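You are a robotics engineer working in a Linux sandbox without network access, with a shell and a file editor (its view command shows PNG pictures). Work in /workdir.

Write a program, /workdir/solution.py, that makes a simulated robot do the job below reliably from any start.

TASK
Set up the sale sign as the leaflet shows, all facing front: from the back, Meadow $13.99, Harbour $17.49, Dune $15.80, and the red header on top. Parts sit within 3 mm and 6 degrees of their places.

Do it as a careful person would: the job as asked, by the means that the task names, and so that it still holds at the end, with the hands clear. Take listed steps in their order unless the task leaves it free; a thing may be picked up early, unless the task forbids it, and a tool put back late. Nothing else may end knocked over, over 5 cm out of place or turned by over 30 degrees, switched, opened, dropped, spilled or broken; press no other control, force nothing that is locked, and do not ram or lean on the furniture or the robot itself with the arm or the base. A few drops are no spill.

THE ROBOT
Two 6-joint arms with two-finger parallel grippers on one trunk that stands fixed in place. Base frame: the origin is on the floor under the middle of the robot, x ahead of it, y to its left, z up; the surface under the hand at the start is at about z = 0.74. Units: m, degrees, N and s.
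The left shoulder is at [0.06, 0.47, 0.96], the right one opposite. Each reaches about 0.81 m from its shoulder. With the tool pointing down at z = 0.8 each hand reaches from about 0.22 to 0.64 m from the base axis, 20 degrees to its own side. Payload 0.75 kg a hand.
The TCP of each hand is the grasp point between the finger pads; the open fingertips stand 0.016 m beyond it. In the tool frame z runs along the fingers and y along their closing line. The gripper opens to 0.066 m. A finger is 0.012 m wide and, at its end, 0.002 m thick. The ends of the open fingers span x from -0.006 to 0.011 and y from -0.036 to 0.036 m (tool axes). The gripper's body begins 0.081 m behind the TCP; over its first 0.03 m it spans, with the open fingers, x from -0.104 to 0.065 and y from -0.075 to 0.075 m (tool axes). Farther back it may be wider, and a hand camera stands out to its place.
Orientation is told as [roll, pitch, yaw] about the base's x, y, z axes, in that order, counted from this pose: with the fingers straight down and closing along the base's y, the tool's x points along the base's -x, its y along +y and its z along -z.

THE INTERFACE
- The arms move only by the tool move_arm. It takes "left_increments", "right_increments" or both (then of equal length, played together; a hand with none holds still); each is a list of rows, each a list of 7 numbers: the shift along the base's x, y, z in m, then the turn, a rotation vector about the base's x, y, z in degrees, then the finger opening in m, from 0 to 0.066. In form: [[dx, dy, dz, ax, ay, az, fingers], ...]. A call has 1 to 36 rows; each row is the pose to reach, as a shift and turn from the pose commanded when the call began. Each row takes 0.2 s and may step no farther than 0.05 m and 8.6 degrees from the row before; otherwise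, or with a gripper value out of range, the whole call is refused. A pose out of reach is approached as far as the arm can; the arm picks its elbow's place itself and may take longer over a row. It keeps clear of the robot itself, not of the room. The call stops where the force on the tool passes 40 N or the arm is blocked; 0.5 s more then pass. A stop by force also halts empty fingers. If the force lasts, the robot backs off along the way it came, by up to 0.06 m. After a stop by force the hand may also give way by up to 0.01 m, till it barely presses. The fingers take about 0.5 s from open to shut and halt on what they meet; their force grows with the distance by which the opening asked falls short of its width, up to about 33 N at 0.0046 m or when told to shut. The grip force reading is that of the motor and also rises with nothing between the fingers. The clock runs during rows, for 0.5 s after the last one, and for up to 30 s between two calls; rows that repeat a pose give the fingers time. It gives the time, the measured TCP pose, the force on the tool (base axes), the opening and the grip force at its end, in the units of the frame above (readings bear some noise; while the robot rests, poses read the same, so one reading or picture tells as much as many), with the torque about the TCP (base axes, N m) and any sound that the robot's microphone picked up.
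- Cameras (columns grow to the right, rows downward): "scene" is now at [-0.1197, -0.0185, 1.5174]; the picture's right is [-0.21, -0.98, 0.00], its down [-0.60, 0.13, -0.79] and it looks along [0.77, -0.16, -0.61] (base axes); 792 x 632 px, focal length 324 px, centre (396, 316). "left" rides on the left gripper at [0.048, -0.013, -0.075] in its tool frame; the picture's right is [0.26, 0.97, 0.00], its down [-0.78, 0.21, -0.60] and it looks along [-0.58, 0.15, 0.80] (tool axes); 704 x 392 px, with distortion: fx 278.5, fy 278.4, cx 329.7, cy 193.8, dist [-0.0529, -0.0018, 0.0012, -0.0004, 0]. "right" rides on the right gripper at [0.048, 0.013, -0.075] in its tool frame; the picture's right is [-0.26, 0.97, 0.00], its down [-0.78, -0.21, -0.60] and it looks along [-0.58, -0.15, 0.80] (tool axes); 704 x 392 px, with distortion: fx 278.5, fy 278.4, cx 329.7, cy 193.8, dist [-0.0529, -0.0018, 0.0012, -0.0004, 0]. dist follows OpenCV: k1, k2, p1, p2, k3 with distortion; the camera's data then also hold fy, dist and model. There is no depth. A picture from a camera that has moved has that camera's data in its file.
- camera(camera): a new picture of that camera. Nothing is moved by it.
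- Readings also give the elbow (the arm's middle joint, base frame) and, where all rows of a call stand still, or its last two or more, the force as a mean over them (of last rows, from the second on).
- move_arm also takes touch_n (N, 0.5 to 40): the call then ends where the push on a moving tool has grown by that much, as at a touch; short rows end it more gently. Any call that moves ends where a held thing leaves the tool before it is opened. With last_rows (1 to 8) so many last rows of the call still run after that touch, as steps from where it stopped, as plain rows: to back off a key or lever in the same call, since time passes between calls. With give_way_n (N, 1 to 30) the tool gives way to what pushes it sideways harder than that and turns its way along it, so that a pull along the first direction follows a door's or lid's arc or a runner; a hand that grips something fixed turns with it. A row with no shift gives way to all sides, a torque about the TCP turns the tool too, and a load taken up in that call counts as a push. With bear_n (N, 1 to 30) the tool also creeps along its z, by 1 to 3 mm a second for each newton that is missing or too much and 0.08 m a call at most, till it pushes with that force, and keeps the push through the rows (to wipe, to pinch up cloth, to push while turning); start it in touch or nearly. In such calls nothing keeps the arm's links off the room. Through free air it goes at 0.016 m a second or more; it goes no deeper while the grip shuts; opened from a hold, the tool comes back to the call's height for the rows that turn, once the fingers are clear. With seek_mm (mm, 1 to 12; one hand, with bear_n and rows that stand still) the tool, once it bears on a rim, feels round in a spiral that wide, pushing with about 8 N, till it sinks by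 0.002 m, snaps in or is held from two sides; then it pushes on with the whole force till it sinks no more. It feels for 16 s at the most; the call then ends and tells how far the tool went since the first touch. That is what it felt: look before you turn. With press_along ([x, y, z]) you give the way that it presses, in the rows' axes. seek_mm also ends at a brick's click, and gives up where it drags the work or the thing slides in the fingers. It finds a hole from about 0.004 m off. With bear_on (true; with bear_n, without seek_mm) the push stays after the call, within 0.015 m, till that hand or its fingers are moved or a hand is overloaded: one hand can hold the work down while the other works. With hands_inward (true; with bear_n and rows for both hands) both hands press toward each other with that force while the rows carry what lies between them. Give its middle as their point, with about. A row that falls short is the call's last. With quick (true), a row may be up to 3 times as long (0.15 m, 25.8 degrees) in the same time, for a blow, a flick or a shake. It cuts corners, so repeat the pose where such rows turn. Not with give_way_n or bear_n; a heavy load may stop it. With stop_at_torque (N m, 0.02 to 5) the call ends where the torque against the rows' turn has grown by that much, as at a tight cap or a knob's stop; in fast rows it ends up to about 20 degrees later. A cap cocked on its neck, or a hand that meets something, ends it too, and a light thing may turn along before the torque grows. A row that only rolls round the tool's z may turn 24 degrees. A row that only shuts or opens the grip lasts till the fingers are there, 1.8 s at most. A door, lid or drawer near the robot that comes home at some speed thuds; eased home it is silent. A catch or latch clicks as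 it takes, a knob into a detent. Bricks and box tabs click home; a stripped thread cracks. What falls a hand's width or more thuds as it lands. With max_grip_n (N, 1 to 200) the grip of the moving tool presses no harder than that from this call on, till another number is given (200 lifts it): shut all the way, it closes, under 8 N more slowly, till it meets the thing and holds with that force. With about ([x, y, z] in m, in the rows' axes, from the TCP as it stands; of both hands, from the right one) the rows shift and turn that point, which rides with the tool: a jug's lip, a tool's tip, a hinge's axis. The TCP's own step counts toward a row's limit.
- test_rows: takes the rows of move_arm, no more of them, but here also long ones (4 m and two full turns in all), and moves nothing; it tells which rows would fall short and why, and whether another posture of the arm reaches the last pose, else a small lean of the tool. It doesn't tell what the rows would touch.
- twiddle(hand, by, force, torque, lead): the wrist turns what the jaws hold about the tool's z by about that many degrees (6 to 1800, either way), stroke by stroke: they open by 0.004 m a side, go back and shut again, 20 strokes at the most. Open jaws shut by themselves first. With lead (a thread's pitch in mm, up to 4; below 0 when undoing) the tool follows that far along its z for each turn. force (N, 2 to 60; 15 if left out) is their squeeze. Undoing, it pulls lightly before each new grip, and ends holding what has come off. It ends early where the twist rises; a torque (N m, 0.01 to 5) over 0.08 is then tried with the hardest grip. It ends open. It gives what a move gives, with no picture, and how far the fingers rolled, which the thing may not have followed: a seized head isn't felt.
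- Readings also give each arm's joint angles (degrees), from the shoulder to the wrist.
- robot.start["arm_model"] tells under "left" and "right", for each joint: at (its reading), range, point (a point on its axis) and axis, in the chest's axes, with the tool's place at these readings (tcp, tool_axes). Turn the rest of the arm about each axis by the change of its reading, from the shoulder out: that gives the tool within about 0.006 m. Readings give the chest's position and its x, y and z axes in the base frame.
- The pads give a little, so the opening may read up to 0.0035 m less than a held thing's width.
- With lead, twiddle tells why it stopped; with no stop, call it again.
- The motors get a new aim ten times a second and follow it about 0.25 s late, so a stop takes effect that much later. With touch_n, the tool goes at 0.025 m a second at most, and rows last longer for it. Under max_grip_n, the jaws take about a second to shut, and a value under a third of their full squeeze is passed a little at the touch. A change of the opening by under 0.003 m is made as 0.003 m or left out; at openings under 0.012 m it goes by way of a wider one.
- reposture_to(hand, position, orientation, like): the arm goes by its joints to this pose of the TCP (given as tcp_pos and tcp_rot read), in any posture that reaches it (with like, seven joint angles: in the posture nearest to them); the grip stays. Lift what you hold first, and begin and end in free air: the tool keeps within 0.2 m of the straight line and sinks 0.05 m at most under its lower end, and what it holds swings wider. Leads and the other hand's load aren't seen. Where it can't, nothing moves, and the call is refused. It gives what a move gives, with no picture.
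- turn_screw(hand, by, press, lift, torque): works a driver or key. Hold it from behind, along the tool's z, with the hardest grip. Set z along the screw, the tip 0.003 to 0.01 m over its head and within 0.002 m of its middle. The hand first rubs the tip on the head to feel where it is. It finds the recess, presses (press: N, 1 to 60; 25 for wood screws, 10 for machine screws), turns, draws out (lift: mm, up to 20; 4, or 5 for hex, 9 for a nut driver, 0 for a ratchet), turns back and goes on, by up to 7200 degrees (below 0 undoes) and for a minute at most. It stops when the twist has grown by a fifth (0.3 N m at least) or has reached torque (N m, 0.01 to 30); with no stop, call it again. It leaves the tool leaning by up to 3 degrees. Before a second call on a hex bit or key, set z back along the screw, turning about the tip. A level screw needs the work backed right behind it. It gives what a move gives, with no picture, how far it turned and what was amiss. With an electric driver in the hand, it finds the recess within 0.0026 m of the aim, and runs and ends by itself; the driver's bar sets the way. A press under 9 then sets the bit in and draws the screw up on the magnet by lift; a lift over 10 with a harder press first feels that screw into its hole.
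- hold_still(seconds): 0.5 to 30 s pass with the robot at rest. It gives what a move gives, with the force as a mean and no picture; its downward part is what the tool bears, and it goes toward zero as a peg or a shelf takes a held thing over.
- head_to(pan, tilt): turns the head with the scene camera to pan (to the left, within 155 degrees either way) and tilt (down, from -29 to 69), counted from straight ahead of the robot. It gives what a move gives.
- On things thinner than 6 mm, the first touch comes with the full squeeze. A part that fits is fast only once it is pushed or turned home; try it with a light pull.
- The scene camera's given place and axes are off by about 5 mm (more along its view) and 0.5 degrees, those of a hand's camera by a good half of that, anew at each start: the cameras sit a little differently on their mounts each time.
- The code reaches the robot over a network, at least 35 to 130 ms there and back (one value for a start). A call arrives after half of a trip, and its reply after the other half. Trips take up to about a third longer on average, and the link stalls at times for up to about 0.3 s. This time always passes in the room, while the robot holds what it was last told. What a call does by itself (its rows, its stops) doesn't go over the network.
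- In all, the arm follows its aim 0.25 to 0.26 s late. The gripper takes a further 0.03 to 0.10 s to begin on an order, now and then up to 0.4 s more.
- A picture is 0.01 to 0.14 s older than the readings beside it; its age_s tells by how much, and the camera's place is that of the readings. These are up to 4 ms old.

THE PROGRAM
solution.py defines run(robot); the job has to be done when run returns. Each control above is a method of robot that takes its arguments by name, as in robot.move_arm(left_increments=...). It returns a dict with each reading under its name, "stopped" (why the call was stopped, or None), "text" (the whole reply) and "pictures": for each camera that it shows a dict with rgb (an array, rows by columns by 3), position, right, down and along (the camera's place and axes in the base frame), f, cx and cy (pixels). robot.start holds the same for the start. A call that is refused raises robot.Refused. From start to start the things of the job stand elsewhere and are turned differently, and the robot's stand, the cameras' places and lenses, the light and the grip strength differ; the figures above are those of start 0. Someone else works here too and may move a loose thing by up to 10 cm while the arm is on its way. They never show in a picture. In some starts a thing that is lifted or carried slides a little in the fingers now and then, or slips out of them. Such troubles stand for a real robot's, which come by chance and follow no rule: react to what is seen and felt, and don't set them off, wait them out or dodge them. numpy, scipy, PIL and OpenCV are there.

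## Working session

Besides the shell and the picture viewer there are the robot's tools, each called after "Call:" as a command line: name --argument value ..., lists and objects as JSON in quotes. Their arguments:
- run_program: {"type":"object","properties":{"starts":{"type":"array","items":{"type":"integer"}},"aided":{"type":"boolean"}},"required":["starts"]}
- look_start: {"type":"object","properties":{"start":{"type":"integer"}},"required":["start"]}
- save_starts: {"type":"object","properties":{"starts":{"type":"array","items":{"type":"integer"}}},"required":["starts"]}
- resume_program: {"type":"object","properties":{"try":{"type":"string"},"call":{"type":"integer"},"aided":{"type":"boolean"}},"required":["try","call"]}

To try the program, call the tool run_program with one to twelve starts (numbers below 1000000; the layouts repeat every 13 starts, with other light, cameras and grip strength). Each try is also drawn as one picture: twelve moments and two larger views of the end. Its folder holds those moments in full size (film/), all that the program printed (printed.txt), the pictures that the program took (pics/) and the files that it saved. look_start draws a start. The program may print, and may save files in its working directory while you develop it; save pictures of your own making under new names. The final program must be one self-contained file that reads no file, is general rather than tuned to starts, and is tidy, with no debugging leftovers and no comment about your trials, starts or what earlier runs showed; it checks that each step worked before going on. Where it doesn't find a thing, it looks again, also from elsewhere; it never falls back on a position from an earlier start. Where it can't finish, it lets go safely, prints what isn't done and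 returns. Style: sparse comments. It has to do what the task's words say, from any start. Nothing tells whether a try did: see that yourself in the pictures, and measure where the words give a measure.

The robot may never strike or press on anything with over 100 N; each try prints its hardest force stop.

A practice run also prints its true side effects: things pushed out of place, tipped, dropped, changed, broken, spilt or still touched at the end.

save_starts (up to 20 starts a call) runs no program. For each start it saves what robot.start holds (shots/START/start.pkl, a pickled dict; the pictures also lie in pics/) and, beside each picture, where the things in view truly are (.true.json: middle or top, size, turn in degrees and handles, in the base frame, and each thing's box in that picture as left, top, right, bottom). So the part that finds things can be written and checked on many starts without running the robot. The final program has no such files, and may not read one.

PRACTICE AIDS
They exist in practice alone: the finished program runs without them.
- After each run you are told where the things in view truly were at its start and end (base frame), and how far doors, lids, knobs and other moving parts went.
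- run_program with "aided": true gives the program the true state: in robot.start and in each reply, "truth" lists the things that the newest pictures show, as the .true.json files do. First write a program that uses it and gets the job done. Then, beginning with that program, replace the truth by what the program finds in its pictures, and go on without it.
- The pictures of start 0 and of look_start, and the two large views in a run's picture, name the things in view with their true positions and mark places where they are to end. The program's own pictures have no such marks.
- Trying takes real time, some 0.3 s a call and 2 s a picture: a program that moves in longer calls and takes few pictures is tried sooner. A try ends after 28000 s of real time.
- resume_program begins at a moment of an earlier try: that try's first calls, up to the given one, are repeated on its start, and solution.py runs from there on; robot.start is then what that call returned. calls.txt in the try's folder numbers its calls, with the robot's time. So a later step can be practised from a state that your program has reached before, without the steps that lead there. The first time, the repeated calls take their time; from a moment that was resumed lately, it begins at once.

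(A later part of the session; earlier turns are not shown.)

```bash
cd /workdir; ls; wc -l src/*.py; cat build.sh; cat ed.py; cat dev.py; cat full.py; cat sm.py
```

```text
__pycache__
boot.pkl
boot.py
boot2.pkl
boot2.py
boot3.py
build.sh
core.py
dev.py
dollar.py
e1.py
e2.py
e3.py
e4.py
e5.py
e6.py
ed.py
exp_lib.py
fing.pkl
fing.py
fing2.py
frD.pkl
full.py
geo.py
hf.pkl
ik.py
kin.py
lib0.py
log_a.pkl
log_b.pkl
log_c.pkl
mont.py
obs.pkl
off.py
pics
runs
shots
show.py
sign0.pkl
sign1.pkl
sign2.pkl
signfit.py
signfit2.py
signfit3.py
sm.py
solution.py
src
src_v1
start0
t_b.py
t_cal.py
t_det.py
t_err.py
t_face.py
t_fit.py
t_fr.py
t_fr2.py
t_fr3.py
t_h2.py
t_head.py
t_hp.py
t_hs.py
t_leaf.py
t_mv.py
t_mv2.py
t_plan.py
t_r2.py
t_r3.py
t_r4.py
t_reach.py
t_s2.py
t_scale.py
t_scene.py
t_sign.py
t_stand2.py
true.pkl
v
vis0.py
   83 src/a_base.py
  371 src/b_vision.py
   71 src/c_kin.py
   66 src/d_prints.py
  182 src/e_parts.py
  136 src/f_arm.py
  288 src/g_world.py
  271 src/h_plan.py
  280 src/i_job.py
 1748 total
#!/bin/bash
cd /workdir; cat src/[a-y]_*.py > core.py
if [ -n "$1" ]; then cat core.py "$@" > solution.py; python3 -m py_compile solution.py; fi
def sub(f,a,b,n=1):
    s=open(f).read(); assert a in s,(f,a[:60]); open(f,'w').write(s.replace(a,b,n))
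def between(f,a,b,new):
    s=open(f).read(); i=s.index(a); j=s.index(b,i) if b else len(s); open(f,'w').write(s[:i]+new+s[j:])
A,B,C,D,E,F,W,P,J=['src/'+n+'.py' for n in 'a_base b_vision c_kin d_prints e_parts f_arm g_world h_plan i_job'.split()]


import pickle, time as _time, builtins as _b
_log=open('log.txt','w')
def print(*a,**k):
    _b.print(*a,file=_log,flush=True)
    if str(a[0]).startswith(('Not done','The ','cpu','!')): _b.print(*a)
np.set_printoptions(precision=1,suppress=True,linewidth=220)
U=np.r_[[1e3]*3,[1/DEG]*3]; DEV=dict(n=0,calls=0,moves=[],pics=[],verbose=False)
def _wrap(cls,name,after):
    old=getattr(cls,name)
    def new(self,*a,**k):
        r=old(self,*a,**k); after(self,r,*a,**k); return r
    setattr(cls,name,new)
def _draw(pic,model,K,im,col):
    eye=inv(K)[:3,3]; P,facing=model.edges_from(eye); uv=pic.project(apply(K,P))
    for u in uv[~model.hidden(model.edge,eye)&(sample(pic.free,uv)>.9 if col!=(255,0,255) else (uv>0).all(1)&(uv<[703,391]).all(1))&(facing>.1)]: im[int(u[1]+.5),int(u[0]+.5)]=col
def _looked(w,pic,arm,around=True):
    im=(255*(np.clip(pic.rgb[...,::-1],0,255)/255)**.75).astype('u1').copy(); txt=''
    if pic.stand: _draw(pic,STAND,pic.stand.K,im,(0,255,0)); txt+=' S%.2f/%d'%(pic.stand.support,pic.stand.count)
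    if pic.held:
        _draw(pic,pic.held.model,pic.held.fit.K,im,(255,0,255)); T=inv(arm.held.in_tool)@pose(PAD); y=T[:3,1]; a=np.arctan2(-y[0],y[1]); r=np.arcsin(y[2]); R=rot(0,-r)@rot(2,-a)@T[:3,:3]
        txt+=' H%s %.2f/%.2f G%s y%.1f r%.1f t%.1f gap%.1f'%(arm.held.name[:3],pic.held.likeness,pic.held.fit.support,T[:3,3]*1e3,a/DEG,r/DEG,np.arctan2(R[0,2],-R[2,2])/DEG,arm.gap*1e3)
    for t in pic.things:
        if t is not arm.held: _draw(pic,t.model,inv(arm.mount)@t.in_tool,im,(0,0,255))
    txt+=' ['+' '.join(t.name[:3] for t in pic.things)+']'
    seat=DEV.get('seat')
    if seat is not None:
        for t in ([arm.held] if arm.held else pic.things):
            o=untwist(inv(w.stand@seat.pose)@t.pose)*U
            if norm(o[:3])<(55 if arm.held else 30) and t.name==seat.name: txt+=' off%s'%o
    cv2.imwrite('L%03d.jpg'%DEV['n'],im[::-1,::-1]); print('L%d c%d %s%s'%(DEV['n'],DEV['calls'],arm.hand[0],txt)); DEV['n']+=1
    DEV['pics'].append(dict(hand=arm.hand,q=arm.q,gap=arm.gap,errors=arm.errors.copy(),mount=arm.mount,call=DEV['calls'],stand=w.stand,held=arm.held and (arm.held.name,arm.held.in_tool),things=[(t.name,t.pose) for t in w.things]))
_wrap(World,'look',_looked)
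_follow=Arm.follow
def _f(self,path):
    q0,a0=self.q,self.aim; r=_follow(self,path); e=(apply(self.pose,PAD)-apply(path[-1],PAD))*1e3
    DEV['moves'].append((self.hand,q0,a0,self.readings_for(np.array(path)),self.aim,self.q,self.held and self.held.name))
    if DEV['verbose']: print('    mv %s n%d to %s err %s %.1fdeg q %s'%(self.hand[0],len(path),(path[-1][:3,3]*1e3).round().astype(int),e,angle_between(self.pose,path[-1])/DEG,(self.q/DEG).round().astype(int)))
    return r
Arm.follow=_f
def _say(name):
    old=getattr(Job,name)
    def new(self,*a,**k):
        if name=='fill': DEV['seat']=a[0]; print('=====',a[0].label,'c%d'%DEV['calls'])
        else: print('  --',name,'c%d'%DEV['calls'])
        try: return old(self,*a,**k)
        except Lost: print('  -- LOST in',name); raise
    setattr(Job,name,new)
for _n in('fill','take','set_down','insert','press','view','drop_in'):
    if hasattr(Job,_n): _say(_n)
class Counted:
    def __init__(s,r): s._r=r; s.start=r.start; s.Refused=r.Refused
    def __getattr__(s,n):
        f=getattr(s._r,n)
        def g(**k):
            DEV['calls']+=1; r=f(**k)
            if 'short' in r.get('text','') or 'ound' in r.get('text',''): print('    TEXT',[l for l in r['text'].split('\n') if 'short' in l or 'ound' in l])
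            return r
        return g
def dump(job):
    pickle.dump({k:DEV[k] for k in('moves','pics')},open('dev.pkl','wb'))
    for a in job.arms: print(a.hand,'off',a.errors[:6]/DEG,'gain',a.errors[6:12]/DEG,'shift',a.errors[12:]*1e3)
    print('stand',job.world.calibration.x[30:]*[1e3,1e3,1/DEG])
    print(' '.join('%s(%d,%d,%d,%d)'%(t.name[:3],*(t.pose[:3,3]*1e3),yaw_of(t.pose)/DEG) for t in job.world.things))
_run=run
def run(robot):
    old=Job.__init__
    def init(self,r): old(self,r); DEV['job']=self
    Job.__init__=init; t0=_time.process_time()
    try: _run(Counted(robot))
    finally: dump(DEV['job']); print('cpu %.0f'%(_time.process_time()-t0))
import sys,re,glob
for d in sorted(glob.glob('runs/%s_*'%sys.argv[1])):
    out=''; L=open(d+'/log.txt').read().split('\n'); prevG=None; notes=[]
    for l in L:
        if l.startswith('====='): w=l.split(); out+=' |%s%s'%(w[1][:3] if w[1]!='the' else 'H','' if w[1]=='the' else w[4][0])+'@'+w[-1][1:]+' '
        elif 'LOST' in l: out+='!LOST!'
        elif l.startswith('  --'): out+={'take':'T','set_down':'s','insert':'I','drop_in':'d','view':'V','press':'P','nudge':'N'}.get(l.split()[1],'?'); prevG=None if 'take' in l else prevG
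        elif l.startswith('L'):
            m=re.search(r' H(\w+) (\S+)/(\S+) G\[(.*?)\] y(\S+) r(\S+) t(\S+)',l)
            out+='.'
            if m:
                G=[float(x) for x in m[4].split()]+[float(m[7])]
                if float(m[2])<(.6 if m[1].isdigit() else .5) or float(m[3])<.66: out=out[:-1]+'x'
                if prevG and (max(abs(a-b) for a,b in zip(G[:3],prevG))>2.5 or abs(G[3]-prevG[3])>4): notes.append('%s slip %s->%s'%(l.split()[0],prevG,G))
                prevG=G
        elif 'TEXT' in l or 'stopped' in l or l.startswith('!'): notes.append(l.strip()[:150])
    print(d[5:],out); [print('    ',n) for n in notes[:8]]
```

```bash
cd /workdir; cat src/a_base.py src/b_vision.py src/c_kin.py
```

```text
"""Set up the sale sign: three rows of a style block and four digits, then the header."""
import itertools

import cv2
import numpy as np
from numpy.linalg import inv, norm
from scipy.spatial.transform import Rotation

MM = 1e-3
DEG = np.pi / 180
TABLE_Z = 0.74
RNG = np.random.default_rng(0)


# ---------------------------------------------------------------- frames

def pose(p=(0, 0, 0), R=np.eye(3)):
    R, p = np.asarray(R, float), np.asarray(p, float)
    M = np.zeros(np.broadcast_shapes(R.shape[:-2], p.shape[:-1]) + (4, 4))
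    M[..., :3, :3], M[..., :3, 3], M[..., 3, 3] = R, p, 1
    return M


def rot(axis, angle):
    c, s = np.cos(angle), np.sin(angle)
    i, j = (axis + 1) % 3, (axis + 2) % 3
    R = np.zeros(np.shape(angle) + (3, 3))
    R[..., axis, axis] = 1
    R[..., i, i], R[..., i, j], R[..., j, i], R[..., j, j] = c, -s, s, c
    return R


def turn(axis, angle):
    return pose(R=rot(axis, angle))


def twist(x):
    x = np.asarray(x, float)
    return pose(x[..., :3], Rotation.from_rotvec(x[..., 3:]).as_matrix())


def untwist(M):
    return np.concatenate([M[..., :3, 3], Rotation.from_matrix(M[..., :3, :3]).as_rotvec()], -1)


def apply(M, P):
    return np.asarray(P, float) @ np.swapaxes(M[..., :3, :3], -1, -2) + (M[..., None, :3, 3] if np.ndim(P) > 1 else M[..., :3, 3])


def shifted(M, d):
    return pose(d) @ M


def yaw_of(M):
    return np.arctan2(M[1, 0] - M[0, 1], M[0, 0] + M[1, 1])


def tilt_of(M):
    return np.arccos(np.clip(M[2, 2], -1, 1))


def angle_between(A, B):
    return norm(untwist(inv(A) @ B)[..., 3:], axis=-1)


def unit(v):
    return v / np.maximum(norm(v, axis=-1, keepdims=True), 1e-12)


def spread(shift, angle):
    """Covariance of a pose, from standard deviations in mm and degrees."""
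    return np.diag(np.r_[np.ones(3) * shift * MM, np.ones(3) * angle * DEG] ** 2)


def moved_cov(cov, M):
    """A pose covariance of frame A, told in the frame B = A @ M."""
    Rt, p = M[:3, :3].T, M[:3, 3]
    A = np.block([[Rt, -Rt @ np.cross(np.eye(3), p)], [np.zeros((3, 3)), Rt]])
    return A @ cov @ A.T


def grid(*axes):
    return np.array(list(itertools.product(*axes)), float)


# ---------------------------------------------------------------- pictures

# One finger in the tool frame, y counted from half the opening: its blade and its root.
BLADE = np.array([[x, y, z] for z, xs, ys in ((15.5, (0, 10), (0, 2.2)), (-42, (-21, 22), (6, 26)))
                  for x in xs for y in ys]) * MM
ROOT = np.array([[x, y, z] for y in (6, 27) for x, z in
                 ((22, -42), (-21, -42), (-26, -62), (29, -48), (31, -56), (27, -64), (15, -70))]) * MM


def fingers(points, gap):
    return [points * [1, s, 1] + [0, s * gap / 2, 0] for s in (1, -1)]


def sample(image, uv):
    flat = np.asarray(uv, np.float32).reshape(-1, 2)
    padded = np.resize(flat, (-(-max(len(flat), 1) // 512), 512, 2))
    values = cv2.remap(image, padded, None, cv2.INTER_LINEAR, borderMode=cv2.BORDER_REPLICATE)
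    return values.reshape((-1,) + image.shape[2:])[:len(flat)].reshape(np.shape(uv)[:-1] + image.shape[2:])


class Picture:
    def __init__(self, data):
        self.f = np.array([data["f"], data.get("fy", data["f"])])
        self.centre = np.array([data["cx"], data["cy"]])
        self.dist = np.array(data.get("dist", np.zeros(5)), float)
        axes = np.array([data["right"], data["down"], data["along"]]).T
        self.told = self.cam = pose(data["position"], Rotation.from_matrix(axes).as_matrix())
        self.rgb = cv2.GaussianBlur(np.asarray(data["rgb"], np.float32), (0, 0), 0.6)
        self.grey = self.rgb.mean(2)
        self.free = np.zeros(self.grey.shape, np.float32)
        self.free[3:-3, 3:-3] = 1
        self.maps = {}

    def project(self, P):
        z = np.maximum(P[..., 2], 1e-3)
        x, y = P[..., 0] / z, P[..., 1] / z
        k1, k2, p1, p2, _ = self.dist
        r = np.minimum(x * x + y * y, 3.5)
        k = 1 + r * (k1 + k2 * r)
        uv = np.stack([x * k + 2 * p1 * x * y + p2 * (r + 2 * x * x),
                       y * k + 2 * p2 * x * y + p1 * (r + 2 * y * y)], -1)
        return np.clip(uv * self.f + self.centre, -3000, 3000)

    def pixels(self, P):
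        return self.project(apply(inv(self.cam), P))

    def on_level(self, uv, z):
        matrix = np.array([[self.f[0], 0, self.centre[0]], [0, self.f[1], self.centre[1]], [0, 0, 1]])
        xy = cv2.undistortPoints(np.asarray(uv, float).reshape(-1, 1, 2), matrix, self.dist)[:, 0]
        rays = np.c_[xy, np.ones(len(xy))] @ self.cam[:3, :3].T
        return self.cam[:3, 3] + rays * ((z - self.cam[2, 3]) / np.minimum(rays[:, 2:], -1e-3))

    def hide(self, hull, margin=4):
        """Leave out the pixels of a convex body, given by its corners in the camera's frame."""
        P = (hull[:, None, None] + (hull[None] - hull[:, None])[:, :, None] * np.linspace(0, 1, 7)[:, None]).reshape(-1, 3)
        P = P[(P[:, 2] > 0.004) & (np.hypot(P[:, 0], P[:, 1]) < 2 * P[:, 2])]
        if len(P):
            outline = cv2.convexHull(self.project(P).round().astype(np.int32))
            cv2.fillConvexPoly(self.free, outline, 0)
            cv2.polylines(self.free, [outline], True, 0, 2 * margin)

    def inner(self):
        if "inner" not in self.maps:
            self.maps["inner"] = cv2.erode(self.free, np.ones((41, 41)), borderValue=0)
        return self.maps["inner"]

    def feature(self, name, blur=0):
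        if (name, blur) not in self.maps:
            if blur:
                weight = cv2.GaussianBlur(self.free, (0, 0), blur) + 1e-6
                self.maps[name, blur] = cv2.GaussianBlur(self.feature(name) * self.free, (0, 0), blur) / weight
            elif name == "light":
                self.maps[name, blur] = np.log(self.grey + 8)
            else:
                self.maps[name, blur] = self.colour(name)
        return self.maps[name, blur]

    def colour(self, name):
        """How much each pixel has of a part's colour, from 0 to 1."""
        if "chroma" not in self.maps:
            logs = np.log(cv2.GaussianBlur(self.rgb, (0, 0), 0.8) + 12)
            chroma = np.dstack([logs[..., 0] - logs[..., 1], logs[..., 1] - logs[..., 2]])
            plain = (self.free > 0) & (self.grey > 0.6 * np.percentile(self.grey, 92)) & (norm(chroma, axis=2) < 0.25)
            self.maps["chroma"] = chroma - (np.median(chroma[plain], 0) if plain.any() else 0)
            self.maps["white"] = np.median(self.grey[plain]) if plain.any() else self.grey.max()
        chroma = self.maps["chroma"]
        hue, width, strength, dimmest = COLOURS[name]
        off = (np.arctan2(chroma[..., 1], chroma[..., 0]) / DEG - hue + 180) % 360 - 180
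        return (np.clip(2 - 2 * np.abs(off) / width, 0, 1) * np.clip(2 * norm(chroma, axis=2) / strength - 0.7, 0, 1)
                * np.clip(5 * (self.grey / self.maps["white"] / dimmest - 0.8), 0, 1)).astype(np.float32)


# Hue and its half width in degrees, strength, and least brightness against the table.
COLOURS = {"meadow": (82, 25, 0.5, 0.3), "harbour": (-135, 50, 0.2, 0.25),
           "dune": (-8, 35, 0.2, 0.45), "header": (2, 28, 0.5, 0.12)}


class Model:
    """What a thing looks like, in its own frame: oriented edge points and groups of shaded points."""
    least_facing, play = 0.15, 0

    def __init__(self):
        self.edge = np.zeros((0, 3))
        self.along = np.zeros((0, 3))
        self.sides = np.zeros((0, 2, 3))
        self.sign = np.zeros(0)
        self.shades = []

    def add_line(self, a, b, sides, step, sign=0):
        """sign: +1 if the picture is darker to the left of a -> b, as seen from outside."""
        a, b = np.array(a, float), np.array(b, float)
        n = max(1, int(norm(b - a) / step))
        end = 0.5 if sign else 1.0
        self.edge = np.r_[self.edge, a + (b - a) * ((np.arange(n) + end) / (n - 1 + 2 * end))[:, None]]
        self.along = np.r_[self.along, np.tile(unit(b - a), (n, 1))]
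        self.sides = np.r_[self.sides, np.tile(np.array(sides, float), (n, 1, 1))]
        self.sign = np.r_[self.sign, np.full(n, sign)]

    def add_outline(self, corners, normal, step, sign=0):
        for a, b in zip(corners, np.roll(corners, -1, 0)):
            if norm(b - a) > 0.6 * step or not sign:
                self.add_line(a, b, (normal, normal), step, sign)

    def add_shade(self, feature, points, values, normal=None):
        self.shades.append((feature, np.array(points, float), np.array(values, float), normal))

    def hidden(self, points, eye):
        return np.zeros(len(points), bool)

    def edges_from(self, eye):
        """The edge points, and which of them face the eye."""
        return self.edge, np.einsum("nkj,nj->nk", self.sides, unit(eye - self.edge)).max(1) > 0.12

    def shades_from(self, eye):
        return [(feature, P, values) for feature, P, values, normal in self.shades
                if normal is None or unit(eye - P.mean(0)) @ normal > self.least_facing]


def behind_box(points, eye, box, half):
    """Which points a box (its pose, half sizes) hides from the eye."""
    P, e = apply(inv(box), points), apply(inv(box), eye)
    d = e - P
    d[np.abs(d) < 1e-9] = 1e-9
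    a, b = (-half - P) / d, (half - P) / d
    near, far = np.minimum(a, b).max(1), np.maximum(a, b).min(1)
    return (near < far) & (far > 0) & (near < 1)


def unseen(model, points, eye, screens):
    out = model.hidden(points, eye)
    for box, half in screens:
        out = out | behind_box(points, eye, box, half)
    return out


def likeness(pic, groups, K, blur):
    """Mean correlation between the shaded points and the picture, for each pose K (model to camera)."""
    total, count = 0, 0
    for feature, P, values in groups:
        uv = pic.project(apply(K, P))
        w = sample(pic.free, uv)
        seen = sample(pic.feature(feature, blur), uv)
        n = w.sum(-1, keepdims=True) + 1e-6
        a = values - (w * values).sum(-1, keepdims=True) / n
        b = seen - (w * seen).sum(-1, keepdims=True) / n
        r = (w * a * b).sum(-1) / np.sqrt(((w * a * a).sum(-1) + 0.1) * ((w * b * b).sum(-1) + 1e-3 * n[..., 0]))
        total, count = total + r * np.minimum(n[..., 0] / 40, 1), count + 1
    return total / max(count, 1)


def open_groups(model, eye, screens):
    groups = []
    for feature, P, values in model.shades_from(eye):
        keep = ~unseen(model, P, eye, screens)
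        if keep.sum() > 10:
            groups.append((feature, P[keep], values[keep]))
    return groups


def search(pic, model, K, cov, screens=(), rounds=9, n=250):
    """Coarse pose by the cross-entropy method, about K with covariance cov."""
    groups = open_groups(model, inv(K)[:3, 3], screens)
    if not groups:
        return K
    some = groups[0][1]
    some = some[sample(pic.free, pic.project(apply(K, some))) > 0][::7]
    some = some if len(some) else groups[0][1][::7]
    prior, mean = inv(cov), np.zeros(6)
    cov = cov * 2
    for _ in range(rounds):
        x = np.r_[[mean], RNG.multivariate_normal(mean, cov, n)]
        Ks = K @ twist(x)
        scatter = np.median(pic.project(apply(Ks[:40], some)).std(0))
        blur = int(np.clip(2 ** np.floor(np.log2(scatter / 3 + 1e-6)), 1, model.coarsest))
        score = likeness(pic, groups, Ks, blur) - 0.002 * np.einsum("ni,ij,nj->n", x, prior, x)
        best = x[np.argsort(-score)[:n // 10]]
        mean, cov = best.mean(0), 0.7 * np.cov(best.T) + 0.25 * cov
    return K @ twist(mean)


def find_edges(pic, uv, tangent, sign, reach):
    """The nearest strong edge across each point: its offset in pixels, its strength, the normals."""
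    normal = np.c_[-tangent[:, 1], tangent[:, 0]]
    s = np.arange(-reach - 1, reach + 1.01, 0.5)
    wide = np.where(sign == 0, 1.5, 0.5)[:, None, None, None]
    at = (uv[:, None, None] + normal[:, None, None] * s[:, None, None]
          + tangent[:, None, None] * wide * np.arange(-1, 2)[:, None])
    profile = sample(pic.rgb, at).mean(2)
    slope = profile[:, 2:] - profile[:, :-2]
    g = np.where(sign[:, None] == 0, norm(slope, axis=2) / 3 ** 0.5, slope.mean(2) * sign[:, None])
    s = s[1:-1]
    peak = (g[:, 1:-1] >= g[:, 2:]) & (g[:, 1:-1] > g[:, :-2])
    k = np.argmax(np.sqrt(np.maximum(g[:, 1:-1], 0)) * peak * np.exp(-0.7 * (s[1:-1] / reach) ** 2), 1) + 1
    i = np.arange(len(k))
    a, b, c = g[i, k - 1], g[i, k], g[i, k + 1]
    return s[k] + np.clip(0.25 * (a - c) / np.minimum(a - 2 * b + c, -1e-6), -0.5, 0.5), b * peak[i, k - 1], normal


class Fit:
    def __init__(self, K, info, support, count):
        self.K, self.info, self.support, self.count = K, info, support, count


def track(pic, model, K, cov, screens=(), reaches=(5, 3, 2, 2), anchor=None):
    """Fit the model's edges to the picture. cov is that of the pose `anchor` (K if not given)."""
    anchor, prior = K if anchor is None else anchor, inv(cov)
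    steps = twist(np.eye(6) * 1e-5)
    info, support, count = np.zeros((6, 6)), 0, 0
    for reach in reaches:
        eye = inv(K)[:3, 3]
        P, keep = model.edges_from(eye)
        uv = pic.project(apply(K, P))
        keep &= sample(pic.free, uv) > 0.99
        keep[keep] = ~unseen(model, P[keep], eye, screens)
        count = keep.sum()
        if count < 12:
            return Fit(K, np.zeros((6, 6)), 0, count)
        P, uv = P[keep], uv[keep]
        tangent = unit(pic.project(apply(K, P + 1e-4 * model.along[keep])) - uv)
        offset, strength, normal = find_edges(pic, uv, tangent, model.sign[keep], reach)
        target = uv + normal * offset[:, None]
        trust = np.clip(strength / 5 - 0.2, 0, 1)
        for _ in range(3):
            uv = pic.project(apply(K, P))
            r = ((target - uv) * normal).sum(1)
            J = ((pic.project(apply(K @ steps, P)) - uv) * normal).sum(2).T / 1e-5
            w = trust / (1 + (r / (reach / 4)) ** 2) / (reach / 3) ** 2
            info = J.T @ (J * w[:, None])
            K = K @ twist(np.linalg.solve(info + prior, J.T @ (w * r) - prior @ untwist(inv(anchor) @ K)))
        support = np.mean((np.abs(r) < 0.8 + model.play * pic.f[0] / apply(K, P)[:, 2]) & (trust > 0.1))
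    return Fit(K, info, support, count)


def locate(pic, model, K, cov, screens=(), tries=2, enough=0.6):
    """The best of a few coarse searches, each followed by the edge fit."""
    best = None
    for _ in range(tries):
        fit = track(pic, model, search(pic, model, K, cov, screens), cov * 4, screens, anchor=K)
        if best is None or fit.support > best.support:
            best = fit
        if best.support > enough:
            break
    return best


# ---------------------------------------------------------------- the stand

# The stand's frame: origin under the middle of its front edge, x to the back, y to the left.
HALF_WIDTH = 0.125
STEP_X = np.array([0, 65.9, 131.8, 197.8, 224]) * MM
STEP_Z = np.array([21.7, 33.8, 45.8, 57.6]) * MM
FOOT_Z = 2.6 * MM
POCKET_X = 33.2 * MM
POCKET_Y = np.array([84.5, 12.1, -20.0, -62.1, -94.2]) * MM
POCKET_HALF = np.array([[13.5, 28.5]] + [[13.5, 13.5]] * 4) * MM
POCKET_DEPTH = 8.3 * MM
SLOT_X = 212.1 * MM
SLOT_DEPTH = 13.6 * MM
SLOT_HALF = np.array([3.5, 101.0]) * MM
DOLLAR = ("46.5,40.4 44.8,41.3 44,44 42.5,46.9 39.4,48.3 36.7,48 33.8,45.6 32.2,41.4 26.9,41.2 27.6,43.8 "
          "30,45 29.2,48.8 26.2,47.8 23.7,44.6 22.9,41.3 20.5,41.1 20.6,39.6 23.1,39.4 23.8,35.7 25,33.6 "
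          "28.1,32 31,32.2 33.4,33.5 34.6,35.2 36,39.3 40.7,39.4 40.5,38.1 38.1,36.3 38.8,32.8 42.1,34 "
          "43.4,35.5 44.5,39.2")
UP, FRONT, LEFT = np.array([0, 0, 1.]), np.array([-1., 0, 0]), np.array([0, 1., 0])


def polygon(text):
    return np.array([pair.split(",") for pair in text.split()], float) * MM


def inside(outline, points):
    outline = (outline / MM).astype(np.float32)
    return np.array([cv2.pointPolygonTest(outline, (x / MM, y / MM), False) > 0 for x, y in points[:, :2]])


def rectangle(x, y, z, hx, hy):
    return np.array([[x - hx, y - hy, z], [x + hx, y - hy, z], [x + hx, y + hy, z], [x - hx, y + hy, z]])


def stand_height(P, pockets=True):
    x, y = P[..., 0], P[..., 1]
    step = np.clip(np.searchsorted(STEP_X, x) - 1, 0, 3)
    z = STEP_Z[step]
    if pockets:
        in_row = (step < 3) & (np.abs(x - STEP_X[step] - POCKET_X) < POCKET_HALF[0, 0])
        z = z - POCKET_DEPTH * (in_row & (np.abs(y[..., None] - POCKET_Y) < POCKET_HALF[:, 1]).any(-1))
    return np.where((x > 0) & (x < STEP_X[4]) & (np.abs(y) < HALF_WIDTH), z, 0)


class Stand(Model):
    coarsest = 8
    least_likeness, least_support = 0.5, 0.66

    def __init__(self):
        super().__init__()
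        w, dollar = HALF_WIDTH, polygon(DOLLAR)
        circle = np.array([24.3, -41.1]) * MM + 2.65 * MM * rot(2, np.arange(10) * np.pi / 5)[:, :2, 0]
        self.add_line((0, -w, FOOT_Z), (0, w, FOOT_Z), (FRONT, FRONT), 5 * MM)
        points, values = [], []
        for i, z in enumerate(STEP_Z):
            x0, x1 = STEP_X[i:i + 2]
            self.add_outline(rectangle((x0 + x1) / 2, 0, z, (x1 - x0) / 2, w), UP, 4 * MM)
            low = STEP_Z[i - 1] if i else FOOT_Z
            for s in (1, -1):
                self.add_line((x0, s * w, low), (x0, s * w, z), (FRONT, s * LEFT), 3 * MM)
            riser = grid([x0], np.linspace(-0.12, 0.12, 14), [(z + low) / 2])
            top = grid([x0 + 5 * MM, x1 - 5 * MM], np.linspace(-0.12, 0.12, 14), [z])
            points += [riser, top]
            values += [np.zeros(len(riser)), np.full(len(top), 0.35)]
            if i == 3:
                break
            x = x0 + POCKET_X
            for y, (hx, hy) in zip(POCKET_Y, POCKET_HALF):
                self.add_outline(rectangle(x, y, z, hx, hy), UP, 2.5 * MM)
                self.add_line((x + hx, y - hy, z - POCKET_DEPTH), (x + hx, y + hy, z - POCKET_DEPTH), (UP, UP), 5 * MM)
                wall = grid([x + hx], y + np.array([-0.7, 0, 0.7]) * hy, [z - POCKET_DEPTH / 2])
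                rim = grid(x + np.array([-8, 8]) * MM, y + np.array([-1, 1]) * (hy + 2.4 * MM), [z])
                points += [wall, rim]
                values += [np.full(3, -0.2), np.full(4, 0.35)]
            for outline, step in ((dollar, 3.2 * MM), (circle, 2.2 * MM)):
                self.add_outline(np.c_[outline + [x0, 0], np.full(len(outline), z + 0.2 * MM)], UP, 1.6 * MM, -1)
                lo, hi = outline.min(0) - step, outline.max(0) + step
                marks = grid(np.arange(lo[0], hi[0], step), np.arange(lo[1], hi[1], step), [z])
                points.append(marks + [x0, 0, 0])
                values.append(np.where(inside(outline, marks), 1, 0.35))
        self.add_outline(rectangle(SLOT_X, 0, STEP_Z[3], *SLOT_HALF), UP, 4 * MM)
        sides = grid(np.arange(5, 220, 12) * MM, [-w - 6 * MM, w + 6 * MM], [0])
        sides[:, 2] = stand_height(sides * [1, 0, 1], False)
        around = np.r_[grid([-20 * MM, -10 * MM], np.linspace(-w, w, 18), [0]), sides,
                       grid([STEP_X[4] + 8 * MM], np.linspace(-w, w, 12), [STEP_Z[3]])]
        self.add_shade("light", np.concatenate(points + [around]), np.concatenate(values + [np.ones(len(around))]))

    def hidden(self, points, eye):
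        rays = points[:, None] + unit(eye - points)[:, None] * (np.geomspace(1.5, 70, 14) * MM)[:, None]
        return (rays[..., 2] < stand_height(rays) - 0.1 * MM).any(1)


class Fingertips(Model):
    """The outline of the open fingers, which shows how the camera sits on the hand."""

    def __init__(self, gap):
        super().__init__()
        tip, tip_out, heel, back, knee = np.array(
            [[9.8, 0, 15.5], [9.6, 2.6, 15.5], [0, 0, 15.5], [-21.1, 5.8, -42.5], [21.1, 26.3, -41]]) * MM
        for s in (1, -1):
            for a, b, t0, t1, step, sign in ((tip, heel, 0.1, 0.9, 1.2, s), (heel, back, 0.04, 0.6, 2.5, s),
                                             (tip_out, knee, 0.05, 0.55, 2.5, -s)):
                ends = [(a + t * (b - a)) * [1, s, 1] + [0, s * gap / 2, 0] for t in (t0, t1)]
                self.add_line(*ends, (-UP, -UP), step * MM, sign)


# ---------------------------------------------------------------- the arms' geometry

SHOULDER = {"left": np.array([0.06, 0.47, 0.96]), "right": np.array([0.06, -0.47, 0.96])}
UPPER, FOREARM, HAND = np.array([0.05955, 0, 0.3]), 0.3, 0.1998
JOINT_AXES = (2, 1, 1, 0, 1, 0)
DOWN = np.diag([-1., 1, -1])


def chain(hand, q):
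    """The frames of the six joints, and the tool's pose."""
    links = (SHOULDER[hand], (0, 0, 0), UPPER, (FOREARM, 0, 0), (0, 0, 0), (0, 0, 0))
    frames, M = [], np.eye(4)
    for j, (axis, link) in enumerate(zip(JOINT_AXES, links)):
        M = M @ pose(link, rot(axis, q[..., j]))
        frames.append(M)
    return frames, M @ pose((HAND, 0, 0), rot(1, np.pi / 2))


def forward(hand, q):
    return chain(hand, q)[1]


def jacobian(hand, q):
    frames, tool = chain(hand, q)
    axes = np.array([M[:3, axis] for M, axis in zip(frames, JOINT_AXES)])
    return np.c_[np.cross(axes, tool[:3, 3] - np.array(frames)[:, :3, 3]), axes].T


def wrist(hand, T):
    return T[..., :3, 3] - T[..., :3, 2] * HAND - SHOULDER[hand]


def wrist_reach(hand, T):
    return norm(wrist(hand, T), axis=-1)


def wrist_radius(hand, T):
    return norm(wrist(hand, T)[..., :2], axis=-1)


def joints(hand, T):
    w = wrist(hand, T)
    upper, kink = norm(UPPER), np.arctan2(UPPER[0], UPPER[2])
    bend = np.arccos(np.clip(((w * w).sum(-1) - upper ** 2 - FOREARM ** 2) / (2 * upper * FOREARM), -1, 1))
    waist = np.arctan2(w[..., 1], w[..., 0])
    shoulder = (np.arctan2(np.hypot(w[..., 0], w[..., 1]), w[..., 2]) - kink
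                - np.arctan2(FOREARM * np.sin(bend), upper + FOREARM * np.cos(bend)))
    elbow = bend + kink - np.pi / 2
    M = np.swapaxes(rot(2, waist) @ rot(1, shoulder + elbow), -1, -2) @ T[..., :3, :3] @ rot(1, -np.pi / 2)
    return np.stack([waist, shoulder, elbow, np.arctan2(M[..., 1, 0], -M[..., 2, 0]),
                     np.arccos(np.clip(M[..., 0, 0], -1, 1)), np.arctan2(M[..., 0, 1], M[..., 0, 2])], -1)


def dead_band(q):
    """Where each joint rests against its aim after it has turned forwards, and backwards."""
    upper = UPPER[0] * np.cos(q[1]) + UPPER[2] * np.sin(q[1])
    fore = FOREARM * np.cos(q[1] + q[2])
    hand = HAND * (np.cos(q[1] + q[2]) * np.cos(q[4]) - np.sin(q[1] + q[2]) * np.sin(q[4]) * np.cos(q[3]))
    forwards = [-0.15, -0.15 + 2.27 * upper - 0.4 * hand, -0.64 + 1.7 * fore + 1.76 * hand, -0.15, -0.14 + 0.4 * hand, -0.12]
    backwards = [0.15, 0.42 + 5 * upper + 3.93 * fore + 0.9 * hand, -0.12 + 2.82 * fore + 1.77 * hand, 0.15, 0.27 + 1.15 * hand, 0.12]
    return np.array(forwards) * DEG, np.array(backwards) * DEG


def between(A, B, step=0.03, angle=6 * DEG, least=1):
    """Poses along the straight line from A to B, without A."""
    shift, spin = B[:3, 3] - A[:3, 3], Rotation.from_matrix(B[:3, :3] @ A[:3, :3].T).as_rotvec()
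    n = max(least, int(np.ceil(max(norm(shift) / step, norm(spin) / angle))))
    t = np.arange(1, n + 1)[:, None] / n
    return pose(A[:3, 3] + t * shift, Rotation.from_rotvec(t * spin).as_matrix() @ A[:3, :3])
```

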